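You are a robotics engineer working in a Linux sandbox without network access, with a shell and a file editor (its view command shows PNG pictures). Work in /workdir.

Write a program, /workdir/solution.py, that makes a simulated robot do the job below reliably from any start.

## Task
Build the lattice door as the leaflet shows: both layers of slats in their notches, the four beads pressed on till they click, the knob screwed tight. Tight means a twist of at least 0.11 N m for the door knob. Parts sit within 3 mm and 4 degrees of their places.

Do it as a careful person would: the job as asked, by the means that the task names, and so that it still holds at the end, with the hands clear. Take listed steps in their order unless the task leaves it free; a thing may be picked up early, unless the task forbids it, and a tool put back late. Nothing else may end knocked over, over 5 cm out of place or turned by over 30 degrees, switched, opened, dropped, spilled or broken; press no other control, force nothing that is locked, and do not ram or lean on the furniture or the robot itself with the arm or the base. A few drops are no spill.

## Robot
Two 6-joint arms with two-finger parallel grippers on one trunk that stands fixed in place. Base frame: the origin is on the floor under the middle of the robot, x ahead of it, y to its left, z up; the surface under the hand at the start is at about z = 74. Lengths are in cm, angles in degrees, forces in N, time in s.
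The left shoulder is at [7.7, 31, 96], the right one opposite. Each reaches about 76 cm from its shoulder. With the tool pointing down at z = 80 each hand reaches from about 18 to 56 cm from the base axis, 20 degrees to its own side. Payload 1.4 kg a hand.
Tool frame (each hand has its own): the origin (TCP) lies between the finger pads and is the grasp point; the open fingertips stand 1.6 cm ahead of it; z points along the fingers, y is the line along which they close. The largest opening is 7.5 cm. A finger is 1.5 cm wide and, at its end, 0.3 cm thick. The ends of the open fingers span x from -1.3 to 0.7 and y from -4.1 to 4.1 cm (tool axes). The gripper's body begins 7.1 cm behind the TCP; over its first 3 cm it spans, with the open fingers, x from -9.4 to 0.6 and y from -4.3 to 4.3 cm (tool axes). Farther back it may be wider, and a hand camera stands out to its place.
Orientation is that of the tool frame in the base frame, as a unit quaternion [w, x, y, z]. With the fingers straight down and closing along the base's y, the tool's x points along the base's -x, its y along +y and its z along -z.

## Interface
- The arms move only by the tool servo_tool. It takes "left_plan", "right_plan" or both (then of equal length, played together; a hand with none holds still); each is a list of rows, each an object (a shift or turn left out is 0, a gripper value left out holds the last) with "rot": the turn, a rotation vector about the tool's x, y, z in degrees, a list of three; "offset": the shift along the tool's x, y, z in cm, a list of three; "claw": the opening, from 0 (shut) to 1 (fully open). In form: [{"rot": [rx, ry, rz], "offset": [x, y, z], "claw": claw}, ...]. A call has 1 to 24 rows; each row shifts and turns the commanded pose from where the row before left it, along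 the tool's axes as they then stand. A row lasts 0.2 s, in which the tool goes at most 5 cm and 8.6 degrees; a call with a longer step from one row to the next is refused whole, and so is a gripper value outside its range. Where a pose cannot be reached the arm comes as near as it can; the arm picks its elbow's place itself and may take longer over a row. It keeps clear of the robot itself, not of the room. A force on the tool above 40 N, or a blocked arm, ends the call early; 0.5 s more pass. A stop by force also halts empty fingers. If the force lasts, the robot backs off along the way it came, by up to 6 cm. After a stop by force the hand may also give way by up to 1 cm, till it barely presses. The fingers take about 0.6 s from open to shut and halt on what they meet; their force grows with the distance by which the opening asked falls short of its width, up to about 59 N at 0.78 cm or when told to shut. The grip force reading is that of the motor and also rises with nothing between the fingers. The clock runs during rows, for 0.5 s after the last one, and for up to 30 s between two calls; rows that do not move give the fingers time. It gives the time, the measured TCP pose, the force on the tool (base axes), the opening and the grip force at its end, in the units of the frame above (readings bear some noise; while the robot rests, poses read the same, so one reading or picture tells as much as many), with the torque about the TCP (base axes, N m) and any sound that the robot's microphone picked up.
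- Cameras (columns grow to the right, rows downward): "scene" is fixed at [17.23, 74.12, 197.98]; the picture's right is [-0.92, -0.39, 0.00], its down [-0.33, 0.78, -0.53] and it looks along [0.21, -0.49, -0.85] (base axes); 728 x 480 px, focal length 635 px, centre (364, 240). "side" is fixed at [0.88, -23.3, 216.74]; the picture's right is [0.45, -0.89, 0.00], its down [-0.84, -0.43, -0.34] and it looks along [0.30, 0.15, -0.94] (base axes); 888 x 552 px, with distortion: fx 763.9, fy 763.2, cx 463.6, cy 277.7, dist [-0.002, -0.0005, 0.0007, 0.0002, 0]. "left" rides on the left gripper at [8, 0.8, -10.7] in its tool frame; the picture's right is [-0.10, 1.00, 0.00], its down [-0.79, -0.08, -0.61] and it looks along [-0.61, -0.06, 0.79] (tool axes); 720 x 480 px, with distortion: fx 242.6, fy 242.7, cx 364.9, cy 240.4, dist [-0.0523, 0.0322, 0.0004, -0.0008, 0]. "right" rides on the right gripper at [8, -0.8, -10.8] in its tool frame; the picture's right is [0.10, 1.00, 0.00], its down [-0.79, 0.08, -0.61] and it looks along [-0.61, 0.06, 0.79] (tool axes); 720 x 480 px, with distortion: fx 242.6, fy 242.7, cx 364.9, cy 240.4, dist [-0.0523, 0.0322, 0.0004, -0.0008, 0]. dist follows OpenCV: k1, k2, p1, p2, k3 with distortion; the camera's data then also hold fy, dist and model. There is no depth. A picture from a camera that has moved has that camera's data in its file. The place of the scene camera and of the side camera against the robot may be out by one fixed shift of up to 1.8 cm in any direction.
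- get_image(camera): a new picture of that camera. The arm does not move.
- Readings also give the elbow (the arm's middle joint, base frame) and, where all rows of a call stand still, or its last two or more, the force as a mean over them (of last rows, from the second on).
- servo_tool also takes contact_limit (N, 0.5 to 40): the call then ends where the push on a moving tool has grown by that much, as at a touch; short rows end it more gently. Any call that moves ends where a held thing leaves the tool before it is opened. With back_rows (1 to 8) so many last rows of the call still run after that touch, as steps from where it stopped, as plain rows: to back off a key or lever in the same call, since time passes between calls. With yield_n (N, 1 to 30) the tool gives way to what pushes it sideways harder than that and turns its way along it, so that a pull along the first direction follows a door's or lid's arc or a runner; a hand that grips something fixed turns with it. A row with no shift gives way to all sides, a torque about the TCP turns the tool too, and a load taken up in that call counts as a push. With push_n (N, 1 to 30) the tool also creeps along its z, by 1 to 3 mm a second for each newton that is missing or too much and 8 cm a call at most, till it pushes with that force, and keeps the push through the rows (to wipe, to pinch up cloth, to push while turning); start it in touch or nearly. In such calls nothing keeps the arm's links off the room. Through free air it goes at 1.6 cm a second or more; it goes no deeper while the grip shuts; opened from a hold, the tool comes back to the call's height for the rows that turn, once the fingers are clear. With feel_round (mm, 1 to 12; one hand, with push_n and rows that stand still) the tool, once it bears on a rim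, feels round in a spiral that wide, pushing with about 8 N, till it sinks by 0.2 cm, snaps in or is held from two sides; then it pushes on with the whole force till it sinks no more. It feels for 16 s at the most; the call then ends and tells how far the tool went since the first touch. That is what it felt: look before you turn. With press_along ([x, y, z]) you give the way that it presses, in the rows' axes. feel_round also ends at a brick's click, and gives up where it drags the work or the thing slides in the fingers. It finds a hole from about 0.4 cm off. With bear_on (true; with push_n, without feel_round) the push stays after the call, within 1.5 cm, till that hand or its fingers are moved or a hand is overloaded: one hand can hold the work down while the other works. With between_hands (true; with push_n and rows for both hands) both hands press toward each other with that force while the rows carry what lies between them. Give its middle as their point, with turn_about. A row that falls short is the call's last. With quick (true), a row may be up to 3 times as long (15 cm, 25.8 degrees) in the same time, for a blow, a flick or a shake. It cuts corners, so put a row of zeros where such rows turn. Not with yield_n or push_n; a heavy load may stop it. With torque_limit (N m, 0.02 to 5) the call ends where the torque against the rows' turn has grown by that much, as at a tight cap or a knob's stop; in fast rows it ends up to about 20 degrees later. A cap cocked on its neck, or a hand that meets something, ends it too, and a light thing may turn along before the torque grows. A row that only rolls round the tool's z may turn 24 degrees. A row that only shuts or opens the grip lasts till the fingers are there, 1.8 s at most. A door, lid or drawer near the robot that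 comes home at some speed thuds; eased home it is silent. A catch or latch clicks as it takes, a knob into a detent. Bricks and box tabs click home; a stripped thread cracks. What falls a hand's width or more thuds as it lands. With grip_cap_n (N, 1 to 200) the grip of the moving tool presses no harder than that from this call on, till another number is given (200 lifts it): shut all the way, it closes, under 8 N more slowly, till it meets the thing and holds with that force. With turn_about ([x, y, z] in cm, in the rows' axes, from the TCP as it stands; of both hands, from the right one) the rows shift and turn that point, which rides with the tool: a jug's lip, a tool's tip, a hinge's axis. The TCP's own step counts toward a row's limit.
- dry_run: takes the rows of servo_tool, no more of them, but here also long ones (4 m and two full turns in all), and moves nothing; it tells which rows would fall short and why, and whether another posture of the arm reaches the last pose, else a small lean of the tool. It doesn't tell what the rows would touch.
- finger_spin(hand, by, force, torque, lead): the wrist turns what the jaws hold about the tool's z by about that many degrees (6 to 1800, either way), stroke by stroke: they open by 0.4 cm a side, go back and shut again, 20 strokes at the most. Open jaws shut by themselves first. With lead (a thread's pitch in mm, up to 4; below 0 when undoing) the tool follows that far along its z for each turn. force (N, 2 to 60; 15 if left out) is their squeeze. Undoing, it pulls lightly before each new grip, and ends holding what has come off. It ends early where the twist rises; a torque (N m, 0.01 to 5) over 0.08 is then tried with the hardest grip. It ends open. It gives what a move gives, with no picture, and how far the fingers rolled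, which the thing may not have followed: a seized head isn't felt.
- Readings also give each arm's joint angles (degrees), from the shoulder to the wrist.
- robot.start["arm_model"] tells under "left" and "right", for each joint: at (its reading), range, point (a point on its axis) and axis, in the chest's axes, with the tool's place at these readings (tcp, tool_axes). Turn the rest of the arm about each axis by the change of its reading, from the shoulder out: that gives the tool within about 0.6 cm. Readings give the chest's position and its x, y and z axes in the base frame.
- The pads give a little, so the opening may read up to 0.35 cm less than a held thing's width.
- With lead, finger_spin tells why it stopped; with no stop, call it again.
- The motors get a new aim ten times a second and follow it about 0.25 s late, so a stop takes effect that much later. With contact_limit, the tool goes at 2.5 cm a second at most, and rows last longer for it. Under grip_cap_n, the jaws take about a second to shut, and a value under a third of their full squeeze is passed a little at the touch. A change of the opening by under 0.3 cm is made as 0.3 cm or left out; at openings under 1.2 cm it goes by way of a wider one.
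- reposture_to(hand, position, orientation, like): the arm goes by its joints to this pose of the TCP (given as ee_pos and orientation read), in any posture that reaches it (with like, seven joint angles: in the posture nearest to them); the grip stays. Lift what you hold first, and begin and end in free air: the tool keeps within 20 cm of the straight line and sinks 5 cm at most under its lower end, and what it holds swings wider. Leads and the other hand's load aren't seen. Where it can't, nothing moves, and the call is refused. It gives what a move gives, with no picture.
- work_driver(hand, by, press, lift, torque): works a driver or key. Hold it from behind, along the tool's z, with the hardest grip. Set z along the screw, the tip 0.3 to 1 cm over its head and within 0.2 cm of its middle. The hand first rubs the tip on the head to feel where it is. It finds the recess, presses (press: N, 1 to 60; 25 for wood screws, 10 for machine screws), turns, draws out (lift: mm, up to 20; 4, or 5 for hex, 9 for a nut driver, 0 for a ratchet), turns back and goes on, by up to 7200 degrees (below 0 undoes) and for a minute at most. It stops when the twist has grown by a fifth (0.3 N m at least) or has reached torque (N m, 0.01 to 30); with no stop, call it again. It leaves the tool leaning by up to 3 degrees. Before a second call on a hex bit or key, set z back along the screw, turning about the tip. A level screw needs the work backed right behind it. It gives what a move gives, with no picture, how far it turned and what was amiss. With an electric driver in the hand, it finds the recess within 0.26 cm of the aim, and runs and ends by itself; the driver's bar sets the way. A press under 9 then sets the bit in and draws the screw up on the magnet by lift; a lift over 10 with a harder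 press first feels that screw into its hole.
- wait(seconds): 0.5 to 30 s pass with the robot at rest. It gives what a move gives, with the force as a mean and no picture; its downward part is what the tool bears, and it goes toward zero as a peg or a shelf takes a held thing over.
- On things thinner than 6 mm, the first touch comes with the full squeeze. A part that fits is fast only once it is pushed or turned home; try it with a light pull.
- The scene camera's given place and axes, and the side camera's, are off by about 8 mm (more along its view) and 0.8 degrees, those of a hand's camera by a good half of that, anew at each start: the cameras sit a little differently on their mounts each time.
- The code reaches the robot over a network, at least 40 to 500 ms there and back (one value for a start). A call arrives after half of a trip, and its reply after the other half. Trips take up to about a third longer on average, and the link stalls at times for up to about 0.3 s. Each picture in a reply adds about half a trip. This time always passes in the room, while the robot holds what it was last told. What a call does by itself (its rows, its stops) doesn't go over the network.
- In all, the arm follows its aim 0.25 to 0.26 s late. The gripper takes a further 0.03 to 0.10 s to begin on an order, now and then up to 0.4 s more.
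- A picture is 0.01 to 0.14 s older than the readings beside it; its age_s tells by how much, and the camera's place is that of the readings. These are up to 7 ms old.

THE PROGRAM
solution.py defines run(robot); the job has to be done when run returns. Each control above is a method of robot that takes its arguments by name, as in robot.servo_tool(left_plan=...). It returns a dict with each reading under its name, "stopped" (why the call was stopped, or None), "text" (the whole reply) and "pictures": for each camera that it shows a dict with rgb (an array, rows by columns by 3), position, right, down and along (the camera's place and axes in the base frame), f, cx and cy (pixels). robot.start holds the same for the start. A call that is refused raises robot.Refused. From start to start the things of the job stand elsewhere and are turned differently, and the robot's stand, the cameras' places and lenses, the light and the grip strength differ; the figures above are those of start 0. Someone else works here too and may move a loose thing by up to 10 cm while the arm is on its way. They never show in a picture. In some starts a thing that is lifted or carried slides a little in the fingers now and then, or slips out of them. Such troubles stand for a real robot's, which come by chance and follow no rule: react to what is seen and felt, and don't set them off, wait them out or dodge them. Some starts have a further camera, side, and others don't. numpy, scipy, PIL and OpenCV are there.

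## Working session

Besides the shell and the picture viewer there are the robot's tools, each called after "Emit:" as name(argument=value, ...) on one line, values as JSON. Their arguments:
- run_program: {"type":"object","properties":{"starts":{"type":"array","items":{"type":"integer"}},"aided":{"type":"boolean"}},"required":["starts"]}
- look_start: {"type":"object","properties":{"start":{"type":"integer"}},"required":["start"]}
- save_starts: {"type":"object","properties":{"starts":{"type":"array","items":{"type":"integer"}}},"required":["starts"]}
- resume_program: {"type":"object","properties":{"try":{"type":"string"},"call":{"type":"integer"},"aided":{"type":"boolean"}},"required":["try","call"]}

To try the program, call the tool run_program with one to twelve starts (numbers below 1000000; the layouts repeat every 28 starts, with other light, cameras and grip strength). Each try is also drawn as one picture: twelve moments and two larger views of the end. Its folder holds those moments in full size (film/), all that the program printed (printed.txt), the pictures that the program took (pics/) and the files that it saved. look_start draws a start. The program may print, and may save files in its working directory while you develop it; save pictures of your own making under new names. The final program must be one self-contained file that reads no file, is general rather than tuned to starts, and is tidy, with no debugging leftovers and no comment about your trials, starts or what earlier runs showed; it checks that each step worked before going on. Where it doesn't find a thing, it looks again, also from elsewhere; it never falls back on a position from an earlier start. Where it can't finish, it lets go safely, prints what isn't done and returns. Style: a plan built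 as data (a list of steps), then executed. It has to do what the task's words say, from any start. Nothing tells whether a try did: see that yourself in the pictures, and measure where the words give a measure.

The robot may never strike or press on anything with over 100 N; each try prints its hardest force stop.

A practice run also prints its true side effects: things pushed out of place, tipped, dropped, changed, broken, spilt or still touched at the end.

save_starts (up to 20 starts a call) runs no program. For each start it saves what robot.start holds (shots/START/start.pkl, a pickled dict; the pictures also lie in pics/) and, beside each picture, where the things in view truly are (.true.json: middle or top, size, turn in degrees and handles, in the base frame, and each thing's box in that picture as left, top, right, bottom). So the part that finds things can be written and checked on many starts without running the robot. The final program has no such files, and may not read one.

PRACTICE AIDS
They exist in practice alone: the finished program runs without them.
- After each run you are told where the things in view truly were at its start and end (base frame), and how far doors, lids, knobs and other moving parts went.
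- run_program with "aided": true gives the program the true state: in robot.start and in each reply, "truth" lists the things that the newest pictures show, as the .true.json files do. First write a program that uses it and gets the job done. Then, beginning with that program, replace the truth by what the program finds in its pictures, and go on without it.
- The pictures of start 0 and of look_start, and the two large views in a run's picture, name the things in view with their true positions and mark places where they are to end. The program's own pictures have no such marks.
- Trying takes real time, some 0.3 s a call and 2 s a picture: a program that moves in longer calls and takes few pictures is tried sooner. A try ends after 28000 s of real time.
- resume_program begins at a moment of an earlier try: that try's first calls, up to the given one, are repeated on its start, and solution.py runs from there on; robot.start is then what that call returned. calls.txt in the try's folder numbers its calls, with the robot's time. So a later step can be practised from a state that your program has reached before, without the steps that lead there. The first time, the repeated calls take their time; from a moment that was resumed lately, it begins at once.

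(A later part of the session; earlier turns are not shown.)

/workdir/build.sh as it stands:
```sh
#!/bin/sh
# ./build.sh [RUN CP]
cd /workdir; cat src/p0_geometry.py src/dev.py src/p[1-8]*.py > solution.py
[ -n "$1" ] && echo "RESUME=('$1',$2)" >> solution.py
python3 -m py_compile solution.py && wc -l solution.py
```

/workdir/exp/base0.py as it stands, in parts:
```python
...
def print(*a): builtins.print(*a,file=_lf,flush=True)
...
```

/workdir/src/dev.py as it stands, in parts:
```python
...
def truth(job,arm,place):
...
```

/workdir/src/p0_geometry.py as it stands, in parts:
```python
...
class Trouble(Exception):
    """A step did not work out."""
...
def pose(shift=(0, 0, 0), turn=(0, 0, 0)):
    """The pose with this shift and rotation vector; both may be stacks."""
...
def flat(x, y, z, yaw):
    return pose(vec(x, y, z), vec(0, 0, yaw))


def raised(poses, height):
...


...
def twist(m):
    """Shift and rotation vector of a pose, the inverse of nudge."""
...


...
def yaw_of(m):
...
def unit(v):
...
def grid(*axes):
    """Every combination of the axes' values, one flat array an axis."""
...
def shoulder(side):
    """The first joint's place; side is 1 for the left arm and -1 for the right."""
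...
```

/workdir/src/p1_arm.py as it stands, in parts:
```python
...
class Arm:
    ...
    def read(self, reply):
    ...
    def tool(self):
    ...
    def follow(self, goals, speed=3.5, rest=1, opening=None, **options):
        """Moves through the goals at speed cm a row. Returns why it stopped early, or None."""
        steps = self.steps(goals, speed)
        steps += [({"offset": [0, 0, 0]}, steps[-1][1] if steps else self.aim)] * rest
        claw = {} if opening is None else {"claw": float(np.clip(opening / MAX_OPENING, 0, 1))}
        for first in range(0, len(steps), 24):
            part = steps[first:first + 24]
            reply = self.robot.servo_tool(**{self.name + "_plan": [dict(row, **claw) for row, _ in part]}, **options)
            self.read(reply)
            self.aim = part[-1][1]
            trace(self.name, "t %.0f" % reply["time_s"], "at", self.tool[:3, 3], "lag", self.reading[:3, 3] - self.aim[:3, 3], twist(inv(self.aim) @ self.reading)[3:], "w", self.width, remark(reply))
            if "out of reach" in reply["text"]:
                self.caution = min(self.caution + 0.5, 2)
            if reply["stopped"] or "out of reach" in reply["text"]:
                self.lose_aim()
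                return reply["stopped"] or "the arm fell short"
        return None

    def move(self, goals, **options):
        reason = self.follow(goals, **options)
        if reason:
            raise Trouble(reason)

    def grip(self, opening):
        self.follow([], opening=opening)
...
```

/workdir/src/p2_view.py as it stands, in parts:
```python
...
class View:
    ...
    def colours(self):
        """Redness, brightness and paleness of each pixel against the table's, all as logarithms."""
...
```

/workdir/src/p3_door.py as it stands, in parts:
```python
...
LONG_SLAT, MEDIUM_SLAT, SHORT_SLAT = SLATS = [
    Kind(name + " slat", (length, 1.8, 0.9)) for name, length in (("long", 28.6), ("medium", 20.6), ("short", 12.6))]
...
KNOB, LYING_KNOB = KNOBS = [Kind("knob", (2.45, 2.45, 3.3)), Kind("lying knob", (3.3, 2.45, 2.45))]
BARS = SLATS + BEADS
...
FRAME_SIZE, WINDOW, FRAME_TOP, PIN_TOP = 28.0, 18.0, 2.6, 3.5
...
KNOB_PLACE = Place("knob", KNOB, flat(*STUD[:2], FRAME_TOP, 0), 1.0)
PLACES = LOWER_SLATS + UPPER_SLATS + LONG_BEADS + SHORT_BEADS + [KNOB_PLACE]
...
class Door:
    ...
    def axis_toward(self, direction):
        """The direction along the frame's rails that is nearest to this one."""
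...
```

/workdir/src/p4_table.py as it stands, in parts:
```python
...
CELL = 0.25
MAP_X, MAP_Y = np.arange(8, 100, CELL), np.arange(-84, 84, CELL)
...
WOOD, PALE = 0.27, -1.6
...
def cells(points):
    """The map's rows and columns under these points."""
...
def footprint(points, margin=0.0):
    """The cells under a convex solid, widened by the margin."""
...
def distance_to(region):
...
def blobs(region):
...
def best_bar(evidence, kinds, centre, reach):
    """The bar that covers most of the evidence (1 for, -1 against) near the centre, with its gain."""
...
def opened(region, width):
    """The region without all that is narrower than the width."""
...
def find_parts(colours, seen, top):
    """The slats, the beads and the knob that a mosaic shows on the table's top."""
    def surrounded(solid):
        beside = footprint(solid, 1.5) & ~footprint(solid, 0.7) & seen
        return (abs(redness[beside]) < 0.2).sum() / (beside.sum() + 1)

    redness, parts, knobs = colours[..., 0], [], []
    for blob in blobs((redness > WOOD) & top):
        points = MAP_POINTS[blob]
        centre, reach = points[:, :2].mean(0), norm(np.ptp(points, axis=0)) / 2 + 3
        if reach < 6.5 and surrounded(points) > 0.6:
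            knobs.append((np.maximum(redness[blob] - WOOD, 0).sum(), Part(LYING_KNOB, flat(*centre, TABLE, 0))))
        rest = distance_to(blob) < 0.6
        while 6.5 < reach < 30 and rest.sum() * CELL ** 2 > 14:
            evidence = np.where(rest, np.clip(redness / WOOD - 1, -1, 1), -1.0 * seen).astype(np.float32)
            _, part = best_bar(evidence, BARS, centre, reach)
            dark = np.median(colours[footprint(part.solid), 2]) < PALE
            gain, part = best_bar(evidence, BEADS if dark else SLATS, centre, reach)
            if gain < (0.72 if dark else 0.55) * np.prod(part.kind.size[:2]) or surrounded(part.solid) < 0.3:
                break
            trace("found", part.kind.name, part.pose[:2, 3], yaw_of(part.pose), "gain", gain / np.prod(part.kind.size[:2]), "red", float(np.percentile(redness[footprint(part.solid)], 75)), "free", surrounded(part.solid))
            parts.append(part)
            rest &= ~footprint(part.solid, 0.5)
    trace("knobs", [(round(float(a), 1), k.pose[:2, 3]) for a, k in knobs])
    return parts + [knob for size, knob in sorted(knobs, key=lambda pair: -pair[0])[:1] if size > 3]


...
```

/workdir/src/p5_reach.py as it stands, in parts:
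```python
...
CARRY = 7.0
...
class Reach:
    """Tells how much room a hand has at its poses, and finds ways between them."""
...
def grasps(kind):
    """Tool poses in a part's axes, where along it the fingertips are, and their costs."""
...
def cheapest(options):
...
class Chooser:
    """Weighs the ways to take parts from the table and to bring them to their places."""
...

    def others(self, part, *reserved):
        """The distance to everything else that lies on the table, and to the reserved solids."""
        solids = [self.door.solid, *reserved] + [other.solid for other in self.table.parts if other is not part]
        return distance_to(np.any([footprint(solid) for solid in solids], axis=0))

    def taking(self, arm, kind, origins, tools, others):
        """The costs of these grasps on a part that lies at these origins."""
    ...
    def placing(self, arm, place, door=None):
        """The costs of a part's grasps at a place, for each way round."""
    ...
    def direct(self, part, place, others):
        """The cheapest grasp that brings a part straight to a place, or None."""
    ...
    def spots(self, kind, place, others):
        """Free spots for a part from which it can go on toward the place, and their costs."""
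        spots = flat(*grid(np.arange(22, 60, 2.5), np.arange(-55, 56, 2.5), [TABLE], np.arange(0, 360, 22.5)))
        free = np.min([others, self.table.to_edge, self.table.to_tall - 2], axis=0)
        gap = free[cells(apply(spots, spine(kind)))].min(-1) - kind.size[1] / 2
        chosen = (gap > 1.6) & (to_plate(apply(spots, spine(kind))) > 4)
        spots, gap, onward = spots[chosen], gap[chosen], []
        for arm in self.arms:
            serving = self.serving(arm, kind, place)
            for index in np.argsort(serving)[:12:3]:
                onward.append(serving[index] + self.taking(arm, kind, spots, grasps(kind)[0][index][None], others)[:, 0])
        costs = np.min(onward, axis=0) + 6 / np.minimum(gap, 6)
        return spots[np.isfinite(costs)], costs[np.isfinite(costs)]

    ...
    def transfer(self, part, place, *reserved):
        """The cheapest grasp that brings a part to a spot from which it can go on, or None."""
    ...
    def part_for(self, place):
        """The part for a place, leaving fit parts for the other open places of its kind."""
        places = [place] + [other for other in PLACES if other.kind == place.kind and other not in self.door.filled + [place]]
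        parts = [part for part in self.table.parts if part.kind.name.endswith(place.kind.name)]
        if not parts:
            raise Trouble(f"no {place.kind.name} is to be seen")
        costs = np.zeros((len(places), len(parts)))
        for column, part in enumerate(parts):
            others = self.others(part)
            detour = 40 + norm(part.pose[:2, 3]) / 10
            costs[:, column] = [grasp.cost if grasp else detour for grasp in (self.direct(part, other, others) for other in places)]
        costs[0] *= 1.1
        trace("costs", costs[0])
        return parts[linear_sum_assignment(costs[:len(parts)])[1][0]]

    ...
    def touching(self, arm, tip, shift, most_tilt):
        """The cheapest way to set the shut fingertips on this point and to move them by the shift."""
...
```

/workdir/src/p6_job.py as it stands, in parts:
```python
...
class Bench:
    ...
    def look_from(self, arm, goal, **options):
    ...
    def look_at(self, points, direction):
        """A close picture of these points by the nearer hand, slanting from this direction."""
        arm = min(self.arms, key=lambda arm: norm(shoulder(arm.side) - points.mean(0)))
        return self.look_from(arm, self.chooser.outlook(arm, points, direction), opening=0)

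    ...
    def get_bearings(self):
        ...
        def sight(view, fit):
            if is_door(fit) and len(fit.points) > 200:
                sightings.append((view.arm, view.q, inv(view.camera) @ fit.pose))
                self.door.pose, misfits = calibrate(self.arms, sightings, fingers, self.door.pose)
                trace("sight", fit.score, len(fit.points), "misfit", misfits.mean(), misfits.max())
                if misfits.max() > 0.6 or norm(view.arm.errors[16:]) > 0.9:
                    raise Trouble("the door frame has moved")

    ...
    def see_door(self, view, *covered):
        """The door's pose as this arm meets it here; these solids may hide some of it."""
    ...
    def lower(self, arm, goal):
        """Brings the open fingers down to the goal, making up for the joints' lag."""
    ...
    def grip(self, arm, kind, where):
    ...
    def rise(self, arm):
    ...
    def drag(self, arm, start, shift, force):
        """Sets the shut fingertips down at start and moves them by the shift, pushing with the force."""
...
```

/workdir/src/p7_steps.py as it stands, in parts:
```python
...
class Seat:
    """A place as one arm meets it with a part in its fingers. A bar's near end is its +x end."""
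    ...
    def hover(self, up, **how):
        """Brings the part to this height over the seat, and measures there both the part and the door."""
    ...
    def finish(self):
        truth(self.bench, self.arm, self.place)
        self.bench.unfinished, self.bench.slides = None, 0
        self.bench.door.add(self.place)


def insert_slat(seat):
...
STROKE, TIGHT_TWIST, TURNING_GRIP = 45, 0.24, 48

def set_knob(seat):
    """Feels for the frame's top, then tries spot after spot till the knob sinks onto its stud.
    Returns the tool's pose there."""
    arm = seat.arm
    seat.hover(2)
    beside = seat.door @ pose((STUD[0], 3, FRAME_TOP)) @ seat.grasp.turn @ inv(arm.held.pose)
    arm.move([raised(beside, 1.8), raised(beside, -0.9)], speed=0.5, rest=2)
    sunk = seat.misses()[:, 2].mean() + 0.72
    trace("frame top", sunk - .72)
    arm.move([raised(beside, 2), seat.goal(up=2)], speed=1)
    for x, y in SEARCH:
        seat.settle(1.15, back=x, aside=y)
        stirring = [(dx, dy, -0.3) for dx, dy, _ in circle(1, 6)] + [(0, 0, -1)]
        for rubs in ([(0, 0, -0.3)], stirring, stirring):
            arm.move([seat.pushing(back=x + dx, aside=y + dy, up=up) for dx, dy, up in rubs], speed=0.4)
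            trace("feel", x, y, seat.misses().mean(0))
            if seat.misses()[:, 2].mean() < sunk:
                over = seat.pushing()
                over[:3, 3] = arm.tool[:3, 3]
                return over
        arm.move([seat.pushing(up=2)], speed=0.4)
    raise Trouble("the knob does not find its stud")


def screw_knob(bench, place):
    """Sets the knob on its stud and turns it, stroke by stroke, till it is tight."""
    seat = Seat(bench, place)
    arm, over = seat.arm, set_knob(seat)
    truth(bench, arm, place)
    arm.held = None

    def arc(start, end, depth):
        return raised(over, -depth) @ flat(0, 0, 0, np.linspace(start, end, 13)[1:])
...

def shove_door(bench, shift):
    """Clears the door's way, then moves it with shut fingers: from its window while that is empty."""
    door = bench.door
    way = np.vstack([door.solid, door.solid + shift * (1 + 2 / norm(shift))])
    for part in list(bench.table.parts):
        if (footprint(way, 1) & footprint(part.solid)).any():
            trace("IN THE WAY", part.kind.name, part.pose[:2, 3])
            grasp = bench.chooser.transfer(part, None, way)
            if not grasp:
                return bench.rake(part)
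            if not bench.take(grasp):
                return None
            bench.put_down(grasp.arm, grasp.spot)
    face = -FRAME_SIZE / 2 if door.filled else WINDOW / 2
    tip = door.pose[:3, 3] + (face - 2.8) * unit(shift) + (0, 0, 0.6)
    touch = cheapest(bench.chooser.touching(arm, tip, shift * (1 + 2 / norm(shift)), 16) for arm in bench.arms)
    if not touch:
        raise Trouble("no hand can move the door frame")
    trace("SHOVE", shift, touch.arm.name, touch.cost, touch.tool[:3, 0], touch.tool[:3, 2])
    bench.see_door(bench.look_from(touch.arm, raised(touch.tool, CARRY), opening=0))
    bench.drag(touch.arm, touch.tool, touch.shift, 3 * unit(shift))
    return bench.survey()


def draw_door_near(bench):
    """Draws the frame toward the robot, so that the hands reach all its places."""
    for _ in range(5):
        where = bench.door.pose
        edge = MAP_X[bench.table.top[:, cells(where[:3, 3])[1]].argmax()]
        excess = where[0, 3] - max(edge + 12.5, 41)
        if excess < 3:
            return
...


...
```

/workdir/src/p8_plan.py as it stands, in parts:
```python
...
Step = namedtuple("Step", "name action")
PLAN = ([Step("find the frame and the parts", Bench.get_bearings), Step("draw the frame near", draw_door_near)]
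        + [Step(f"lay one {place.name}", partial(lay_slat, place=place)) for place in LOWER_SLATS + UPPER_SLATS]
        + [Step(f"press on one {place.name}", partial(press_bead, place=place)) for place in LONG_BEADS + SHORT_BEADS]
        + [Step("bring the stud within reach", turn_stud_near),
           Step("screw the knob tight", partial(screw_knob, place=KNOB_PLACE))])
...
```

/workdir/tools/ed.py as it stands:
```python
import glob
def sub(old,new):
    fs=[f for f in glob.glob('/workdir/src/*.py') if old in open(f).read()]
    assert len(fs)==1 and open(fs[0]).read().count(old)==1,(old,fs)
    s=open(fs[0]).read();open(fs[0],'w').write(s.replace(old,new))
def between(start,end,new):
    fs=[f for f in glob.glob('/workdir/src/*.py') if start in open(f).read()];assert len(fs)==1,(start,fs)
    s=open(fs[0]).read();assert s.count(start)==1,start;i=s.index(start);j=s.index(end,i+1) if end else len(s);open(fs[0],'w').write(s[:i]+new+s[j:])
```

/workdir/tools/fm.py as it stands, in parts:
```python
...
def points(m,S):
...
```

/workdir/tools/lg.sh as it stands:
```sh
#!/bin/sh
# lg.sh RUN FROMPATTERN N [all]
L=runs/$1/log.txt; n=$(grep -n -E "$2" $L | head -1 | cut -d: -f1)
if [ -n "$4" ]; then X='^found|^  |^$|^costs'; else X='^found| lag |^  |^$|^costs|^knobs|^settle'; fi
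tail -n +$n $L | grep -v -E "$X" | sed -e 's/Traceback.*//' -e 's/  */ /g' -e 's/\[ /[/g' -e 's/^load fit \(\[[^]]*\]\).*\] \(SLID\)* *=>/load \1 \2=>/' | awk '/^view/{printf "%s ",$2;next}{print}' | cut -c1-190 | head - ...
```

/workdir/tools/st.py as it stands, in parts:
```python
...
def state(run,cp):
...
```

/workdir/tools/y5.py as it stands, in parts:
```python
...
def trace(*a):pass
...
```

```bash
cd /workdir; cat > /tmp/e.py <<'E'
exec(open('/workdir/tools/ed.py').read())
# 1 find_parts
between('''        rest = distance_to(blob) < 0.6''','''            if gain < (0.72''','''        near = distance_to(blob) < 0.6
        rest = near.copy()
        while 6.5 < reach < 30 and rest.sum() * CELL ** 2 > 14:
            evidence = np.where(near, np.clip(redness / WOOD - 1, -1, rest), -1.0 * seen).astype(np.float32)
            _, part = best_bar(evidence, BARS, centre, reach)
            dark = np.median(colours[footprint(part.solid), 2]) < PALE
            evidence[(evidence > 0) & ((colours[..., 2] < -2.45 * redness) != dark)] *= 0.3
            gain, part = best_bar(evidence, BEADS if dark else SLATS, centre, reach)
''')
# 2 tiers
sub('''        for arm in self.arms:
            serving = self.serving(arm, kind, place)
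            for index in np.argsort(serving)[:12:3]:
                onward.append(serving[index] + self.taking(arm, kind, spots, grasps(kind)[0][index][None], others)[:, 0])
''','''        for arm in self.arms:
            tools, serving = grasps(kind)[0], self.serving(arm, kind, place)
            best, detour = np.argsort(serving)[:12:3], 25 if np.isfinite(serving).any() else 50
            onward.append((self.taking(arm, kind, spots, tools[best], others) + serving[best]).min(1))
            onward.append(self.taking(arm, kind, spots, tools[:13][::-3 if kind in BARS else 1], others).min(1) + detour)
''')
sub('''        """Free spots for a part from which it can go on toward the place, and their costs."""''',
    '''        """Free spots for a part, and the costs of going on from there toward the place, straight or by a detour."""''')
# 3
sub('''            others = self.others(part)
            detour = 40 + norm(part.pose[:2, 3]) / 10
            costs[:, column] = [grasp.cost if grasp else detour for grasp in (self.direct(part, other, others) for other in places)]
''','''            others, nearer = self.others(part), self.nearer_arm(part.pose[:3, 3])
            for row, other in enumerate(places):
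                grasp = self.direct(part, other, others)
                detour = 40 + norm(part.pose[:2, 3]) / 10 + min(self.placing(nearer, other).min(), 40)
                costs[row, column] = grasp.cost if grasp else detour
''')
sub('''    def others(self, part, *reserved):''','''    def nearer_arm(self, point):
        return min(self.arms, key=lambda arm: norm(shoulder(arm.side) - point))

    def others(self, part, *reserved):''')
sub('''        arm = min(self.arms, key=lambda arm: norm(shoulder(arm.side) - points.mean(0)))
''','''        arm = self.chooser.nearer_arm(points.mean(0))
''')
# 6 caution
sub('''            if "out of reach" in reply["text"]:
                self.caution = min(self.caution + 0.5, 2)
''','')
sub('''        if reason:
            raise Trouble(reason)
''','''        if reason:
            self.caution += 0.5 * ("out of reach" in self.reply["text"])
            raise Trouble(reason)
''')
sub('''        self.bench.unfinished, self.bench.slides = None, 0
''','''        self.bench.unfinished, self.bench.slides = None, 0
        for arm in self.bench.arms:
            arm.caution = 0.0
''')
# 5 knob
between('''def set_knob(seat):''','''    arm = seat.arm
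    seat.hover(2)
    beside''','''def set_knob(seat):
    """Feels for the frame's top, then tries spot after spot till the knob sinks onto its stud.
    Returns the tool's pose there."""
''')
between('''def screw_knob(bench, place):''','''def shove_door''','''def turn_knob(arm, over):
    """Turns the knob under this pose, stroke by stroke. Returns whether it got tight."""
    def arc(start, end, depth):
        return raised(over, -depth) @ flat(0, 0, 0, np.linspace(start, end, 13)[1:])

    last = 0.0
    for stroke in range(45):
        arm.follow([], opening=0, grip_cap_n=TURNING_GRIP)
        if abs(arm.width + 0.15 - KNOB.size[1]) > 0.3:
            return False
        arm.move(arc(-STROKE * bool(stroke), STROKE, 0.8))
        against = arm.reply[arm.name + "_ft_torque"][2]
        trace("stroke", stroke, against, twist(inv(over) @ arm.tool)[:3])
        if against > 1.7 * TIGHT_TWIST or min(against, last) > TIGHT_TWIST:
            return True
        last = against
        arm.grip(KNOB.size[1] + 0.9)
        arm.move(arc(STROKE, -STROKE, 0.3))
    return False


def screw_knob(bench, place):
    """Sets the knob on its stud, or takes hold of it there again, and turns it till it is tight."""
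    seat = bench.unfinished
    if seat:
        seat.door = bench.door.pose
        view = bench.look_from(seat.arm, raised(seat.pose @ seat.grasp.tool, CARRY - FRAME_TOP), opening=KNOB.size[1] + 1.6)
        seat.door = bench.see_door(view)
        over = raised(seat.pose @ seat.grasp.tool, 0.2)
        bench.lower(seat.arm, over)
    else:
        seat = Seat(bench, place)
        over = set_knob(seat)
        bench.unfinished, seat.arm.held = seat, None
    truth(bench, seat.arm, place)
    tight = turn_knob(seat.arm, over)
    seat.arm.follow([], opening=KNOB.size[1] + 2, grip_cap_n=200)
    bench.rise(seat.arm)
    if not tight:
        bench.unfinished = None
        raise Trouble("the knob does not get tight")
    seat.finish()


''')
# 4 door
between('''def shove_door(bench, shift):''','''    way = np.vstack([door.solid''','''def shove_door(bench, shift):
    """Clears the door's way, then moves it with shut fingers: from its window while that is empty."""
    door = bench.door
''')
sub('''shift * (1 + 2 / norm(shift)), 16) for arm''','''shift * (1 + 2 / norm(shift)), 36) for arm''')
sub('''    bench.drag(touch.arm, touch.tool, touch.shift, 3 * unit(shift))
''','''    bench.drag(touch.arm, touch.tool, touch.shift, 6 * unit(shift) - (0, 0, 2) if door.filled else 3 * unit(shift))
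''')
between('''def draw_door_near(bench):''',None,'''def station_door(bench):
    """Draws the frame toward the robot or pushes it off, so that the hands reach all its places."""
    for _ in range(6):
        door, table = bench.door, bench.table
        x, outward = door.pose[0, 3], door.axis_toward((1, 0, 0))
        edge = MAP_X[table.top[:, cells(door.pose[:3, 3])[1]].argmax()]
        excess = x - max(edge + 12.5, 41)
        lack = min(39.5 - x, table.to_tall[footprint(door.solid)].min() - 3)
        if excess < 3 and lack < 2:
            return
        shove_door(bench, outward * (lack if lack >= 2 else -excess))


def bring_stud_near(bench):
    """Shifts the door, first sideways and then toward the robot, till a hand can turn the knob on its stud."""
    for _ in range(6):
        chooser, door, table = bench.chooser, bench.door, bench.table

        def strain_at(shift):
            return min(chooser.placing(arm, KNOB_PLACE, pose(shift) @ door.pose).min() for arm in bench.arms)

        if np.isfinite(strain_at(np.zeros(3))):
            return
        options = []
        for aside, nearer in zip(*grid(np.arange(-32, 33, 2), np.arange(0, 13, 2))):
            shifts = aside * door.axis_toward((0, 1, 0)), nearer * door.axis_toward((-1, 0, 0))
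            moved = door.solid + sum(shifts)
            if table.to_edge[cells(moved.mean(0))] > 7.5 and table.to_tall[cells(moved)].min() > 3:
                options.append((strain_at(sum(shifts)) + abs(aside) / 6 + nearer, shifts[0 if aside else 1]))
        cost, shift = min(options, key=lambda option: option[0], default=(np.inf, None))
        trace("STUD", cost, shift)
        if np.isinf(cost):
            break
        shove_door(bench, shift)
    raise Trouble("no hand can reach the stud")


''')
sub('''Step("draw the frame near", draw_door_near)''','''Step("bring the frame within reach", station_door)''')
sub('''turn_stud_near),''','''bring_stud_near),''')
E
python3 /tmp/e.py; python3 tools/y5.py 031_start53:10:139-150 031_start{43,47,49,54,55,56,59,78}:0:1-6,13-18 | tr '\n' ' '; cat > tools/z6.py <<'E'
exec(open('tools/st.py').read())
def sh(g):return g and (g.arm.name,round(g.cost,1),g.spot.kind.name,g.spot.pose[:2,3],round(yaw_of(g.spot.pose)))
arms,door,t=state('031_start62',8)
p=[p for p in t.parts if p.kind==MEDIUM_SLAT][0];p.pose=flat(56.93,14.28,74,114);place=PLACES[7]
def chain(p,place):
    for i in range(4):
        t0=time.time();ch=Chooser(arms,Reach(door,t))
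        if ch.direct(p,place,ch.others(p)):print('direct');break
        g=ch.transfer(p,place);print(sh(g),time.time()-t0)
        if not g:break
        p.kind,p.pose=g.spot.kind,g.spot.pose
chain(p,place)
arms,door,t=state('031_start56',16);chain(t.parts[0],KNOB_PLACE)
class B:pass
for run,x in(('031_start47',None),('031_start47',46.5),('031_start55',None)):
    b=B();b.arms,b.door,b.table=state(run,15)
    if x:b.door.pose[0,3]=x;b.table.top[:int((31-8)/CELL)]=False;b.table.to_edge=distance_to(~b.table.top)
    B.chooser=property(lambda s:Chooser(s.arms,Reach(s.door,s.table)))
    def shove_door(bench,shift):
        tip=bench.door.pose[:3,3]-16.8*unit(shift)+(0,0,.6)
        tc=cheapest(bench.chooser.touching(arm,tip,shift*(1+2/norm(shift)),36) for arm in bench.arms);print('  ',tc and (tc.arm.name,tc.cost,tc.tool[:3,2],tc.tool[:3,0]))
        bench.door.pose=pose(shift)@bench.door.pose
    t0=time.time();print(b.door.pose[:2,3]);bring_stud_near(b);print(b.door.pose[:2,3],time.time()-t0)
E
python3 tools/z6.py
```

```text
031_start53:10:139-150 6 031_start43:0:1-6,13-18 16 031_start47:0:1-6,13-18 15 031_start49:0:1-6,13-18 15 031_start54:0:1-6,13-18 15 031_start55:0:1-6,13-18 15 031_start56:0:1-6,13-18 15 031_start59:0:1-6,13-18 16 031_start78:0:1-6,13-18 15 ('left', np.float64(29.6), 'medium slat', array([44.5, 15. ]), 180) 0.26943135261535645
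direct
('right', np.float64(5.6), 'lying knob', array([ 47., -30.]), -90) 1.5881056785583496
('right', np.float64(38.4), 'knob', array([ 34.5, -22.5]), 90) 0.4146299362182617
('left', np.float64(5.2), 'knob', array([39.5, 30. ]), -112) 0.7094399929046631
direct
[41.56 -7.92]
STUD 7.66 [  0.27 -12.    -0.  ]
   ('left', np.float64(1.0966260848177727), array([ 0.12, -0.07, -0.99]), array([-0.96, -0.25, -0.1 ]))
STUD 5.66 [-4.   -0.09  0.  ]
   ('right', np.float64(1.7109004121640847), array([ 0.34,  0.07, -0.94]), array([-0.92, -0.18, -0.34]))
[ 37.83 -20.01] 2.3360676765441895
[46.5  -7.92]
STUD 12.48 [  0.32 -14.    -0.  ]
   ('left', np.float64(1.8900135716988085), array([ 0.18, -0.1 , -0.98]), array([-0.47, -0.88, -0.  ]))
STUD 10.15 [-8.   -0.18  0.  ]
   ('right', np.float64(2.7818582748451033), array([ 0.46,  0.07, -0.88]), array([-0.88,  0.13, -0.45]))
[ 38.82 -22.1 ] 2.2252979278564453
[36.36 -3.19]
STUD 3.16 [  0.06 -10.    -0.  ]
   ('left', np.float64(0.6058409932656473), array([ 0.12, -0.07, -0.99]), array([-0.99, -0.03, -0.12]))
[ 36.42 -13.19] 1.0453660488128662
```

```bash
cd /workdir; for s in 43 59; do grep -m17 -E "^found|^knobs" runs/031_start$s/log.txt | grep -c found; done; sed 's/^def trace(\*a):pass//' tools/y5.py > tools/y5b.py; python3 tools/y5b.py 031_start43:0:1-6,13-18 031_start59:0:1-6,13-18 | cut -c1-110 | awk '$0~/gain 0.[0-7]/||/start/'
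```

```text
16
16
found short slat [79.12 59.01] 25.50 gain 0.60 red 0.68 free 0.33
031_start43:0:1-6,13-18 16
found short slat [83.91 61.05] 76.50 gain 0.57 red 0.80 free 0.36
031_start59:0:1-6,13-18 16
```

View /workdir/v/a.png

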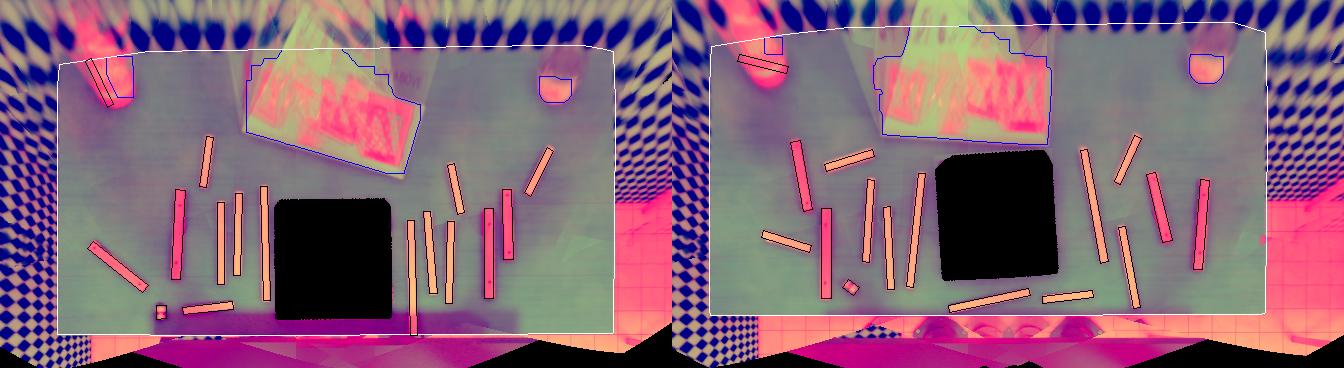

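```bash
cd /workdir; cat > /tmp/e.py <<'E'
exec(open('/workdir/tools/ed.py').read())
sub('''    for blob in blobs((redness > WOOD) & top):
''','''    wood = (redness > WOOD) & top
    for blob in blobs(wood & (distance_to(opened(wood, 5.5)) > 2)):
''')
E
python3 /tmp/e.py; python3 tools/y5.py 031_start53:10:139-150 031_start{43,47,49,54,55,56,59,78}:0:1-6,13-18 030_start{28,31,34,36,38,41,50,52}:0:1-6,13-18 | awk '{printf "%s ",$2}'; sh tools/lg.sh 031_start62 'door search' 14 | cut -c1-100; for s in 59 62 78 55 53; do n=$(grep -n "missed the" runs/031_start$s/log.txt | head -1 | cut -d: -f1); head -$n runs/031_start$s/log.txt | grep -v "^  " | tail -10 | head -8 | cut -c1-140 | grep -v ^view; echo; done
```

```text
6 15 15 15 15 15 15 15 15 15 15 15 15 15 15 15 15 door search 0.81 808 [54.02 -10.68 74.05] -89.90
sight 0.81 808 misfit 0.01 0.01
7 sight 0.88 689 misfit 0.08 0.09
8 sight 0.92 616 misfit 0.10 0.11
9 sight 0.79 339 misfit 0.09 0.13
10 sight 0.83 575 misfit 0.09 0.15
11 sight 0.90 366 misfit 0.09 0.17
12 sight 0.91 805 misfit 0.11 0.16
sight 0.75 221 misfit 0.19 0.63
TROUBLE find the frame and the parts 
<run_path>.Trouble: the door frame has moved
13 14 15 16 17 18 door search 0.85 803 [54.05 -10.62 74.11] 90.08
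sight 0.85 803 misfit 0.00 0.00
19 sight 0.85 686 misfit 0.05 0.05
left t 353 at [28.2  44.89 94.84] lag [ 0.2  -0.11 -0.16] [ 0.26 -0.12  0.04] w 2.88 
right t 356 at [ 60.25 -30.02  82.83] lag [-0.06  0.01  0.11] [-0.28 -0.03 -0.21] w 2.88 
bar fit [0.97, 0.35] [-0.17  0.21  0.    0.    0.   -0.25]
right t 358 at [ 60.31 -30.27  77.47] lag [-0.08  0.02  0.25] [-0.07 -0.08 -0.02] w 2.88 
right t 359 at [ 60.37 -30.35  76.07] lag [-0.01 -0.06  0.35] [-0.2  -0.16  0.01] w 2.88 
right t 360 at [ 60.44 -30.28  75.94] lag [0.06 0.01 0.58] [-0.23 -0.27  0.01] w 2.88 
right t 361 at [ 60.48 -30.34  75.97] lag [ 0.1  -0.05  0.61] [-0.25 -0.17 -0.21] w 0.00 

right t 451 at [ 28.27 -44.95  94.96] lag [ 0.28  0.05 -0.04] [ 0.03 -0.24  0.04] w 2.89 
left t 455 at [63.06 23.42 83.02] lag [ 0.24 -0.21  0.3 ] [ 0.16 -0.07  0.41] w 2.87 
bar fit [0.99, 0.36] [-0.26 -0.14  0.    0.    0.    0.26]
left t 456 at [63.32 23.53 77.5 ] lag [ 0.23 -0.21  0.28] [ 0.1  -0.18  0.45] w 2.87 
left t 458 at [63.21 23.53 76.04] lag [ 0.12 -0.21  0.33] [ 0.18 -0.3   0.31] w 2.87 
left t 459 at [63.21 23.54 75.88] lag [ 0.12 -0.2   0.49] [ 0.18 -0.3   0.31] w 2.87 
left t 460 at [63.3  23.48 75.9 ] lag [ 0.21 -0.26  0.51] [ 0.1  -0.29  0.45] w 0.00 

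right t 406 at [ 28.11 -44.93  94.87] lag [ 0.11  0.07 -0.13] [-0.32 -0.1  -0.29] w 2.90 
left t 409 at [63.93 32.19 82.61] lag [-0.06 -0.1  -0.1 ] [0.05 0.2  0.2 ] w 2.90 
bar fit [0.95, 0.38] [-0.34 -0.27  0.    0.    0.   -0.36]
left t 410 at [64.5  32.35 77.41] lag [ 0.16 -0.23  0.19] [-0.25 -0.15 -0.07] w 2.90 
left t 412 at [64.47 32.41 76.07] lag [ 0.13 -0.16  0.35] [-0.03 -0.29  0.35] w 2.90 
left t 413 at [64.48 32.4  76.05] lag [ 0.14 -0.17  0.68] [-0.03 -0.29  0.35] w 2.90 
left t 414 at [64.71 32.32 76.07] lag [ 0.37 -0.25  0.7 ] [ 0.08 -0.3   0.32] w 0.00 

===== upper long slat [0. 0.] long slat [ 40.64 -24.53] 1.28 right [ 7.3   0.    1.72 -0.    5.   -0.  ]
left t 359 at [27.98 44.8  94.92] lag [-0.02 -0.2  -0.08] [ 0.13  0.27 -0.04] w 2.89 
right t 362 at [ 33.44 -24.67  82.84] lag [0.1  0.05 0.12] [-0.37 -0.13 -0.13] w 2.89 
bar fit [0.91, 0.42] [-0.07  0.18  0.    0.    0.   -0.9 ]
right t 363 at [ 33.49 -24.61  77.38] lag [0.09 0.18 0.17] [-0.18 -0.6  -0.13] w 2.89 
right t 365 at [ 33.54 -24.66  75.84] lag [0.13 0.12 0.13] [-0.17 -0.49 -0.02] w 2.89 
right t 366 at [ 33.44 -24.69  75.81] lag [0.03 0.1  0.1 ] [-0.06 -0.26 -0.13] w 0.00 

===== lower short slat [-5.66  5.66] short slat [48.9 39.7] 1.38 left [-0.49  0.    1.72 -0.   15.   -0.  ]
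left t 311 at [50.29 34.12 82.86] lag [0.1 0.3 0.1] [-0.07 -0.09  0.11] w 2.89 
left t 312 at [49.39 40.01 82.94] lag [0.   0.28 0.22] [-0.16 -0.16  0.19] w 2.89 
bar fit [0.93, 0.35] [-0.04 -0.13  0.    0.    0.    0.27]
left t 314 at [49.57 40.07 77.54] lag [0.15 0.2  0.33] [-0.11 -0.63  0.1 ] w 2.89 
left t 315 at [49.65 40.02 75.95] lag [0.23 0.15 0.25] [-0.11 -0.5   0.1 ] w 2.89 
left t 316 at [49.59 40.06 75.95] lag [0.17 0.19 0.24] [ 0.1  -0.04  0.07] w 0.00 
```

```bash
cd /workdir; for s in 59 62 78 55 53; do n=$(grep -n "missed the" runs/031_start$s/log.txt | head -1 | cut -d: -f1); head -$n runs/031_start$s/log.txt | grep "^=====" | tail -1 | cut -c1-75; tail -n +$n runs/031_start$s/log.txt | grep -m1 "^=====" | cut -c1-75; done; python3 - <<'E'
import glob,re,numpy as np
R=[]
for f in glob.glob('/workdir/runs/0[23]*/log.txt'):
    last=0
    for l in open(f):
        if l.startswith('sight'):
            w=l.split();s,n,mx=float(w[1]),int(w[2]),float(w[5])
            R.append((n,s,mx if mx>last+.03 else 0));last=mx
R=np.array(R)
for a,b in((200,230),(230,260),(260,300),(300,400),(400,2000)):
    m=(R[:,0]>=a)&(R[:,0]<b);print(a,m.sum(),np.sort(R[m,2])[::-1][:10])
E
```

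```text
===== lower short slat [ 5.66 -5.66] short slat [ 60.04 -29.91] 2.71 right 
===== lower short slat [ 5.66 -5.66] short slat [ 34.74 -17.59] 2.03 right 
===== lower short slat [-5.66  5.66] short slat [63.32 23.57] 3.38 left [ 0
===== lower short slat [-5.66  5.66] short slat [55.31 21.34] 2.69 left [ 0
===== upper medium slat [2.83 2.83] medium slat [68.59 32.17] 3.49 left [ 4
===== upper medium slat [2.83 2.83] medium slat [76.68 27.08] 6.89 left [ 8
===== upper long slat [0. 0.] long slat [ 40.64 -24.53] 1.28 right [ 7.3   
===== upper long slat [0. 0.] long slat [ 36.03 -19.16] 5.83 right [ 7.1   
===== lower short slat [-5.66  5.66] short slat [48.9 39.7] 1.38 left [-0.4
===== lower short slat [-5.66  5.66] short slat [42.18 55.07] 1.40 left [-0
200 18 [0.63 0.59 0.25 0.25 0.23 0.   0.   0.   0.   0.  ]
230 7 [0.26 0.   0.   0.   0.   0.   0.  ]
260 7 [0.25 0.25 0.24 0.22 0.   0.   0.  ]
300 75 [0.21 0.17 0.15 0.   0.   0.   0.   0.   0.   0.  ]
400 550 [0.27 0.24 0.22 0.21 0.21 0.21 0.2  0.2  0.19 0.19]
```

```bash
cd /workdir; sed -i 's/if is_door(fit) and len(fit.points) > 200:/if is_door(fit) and len(fit.points) > 260:/' src/p6_job.py; ./build.sh
```

```text
1944 solution.py
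```

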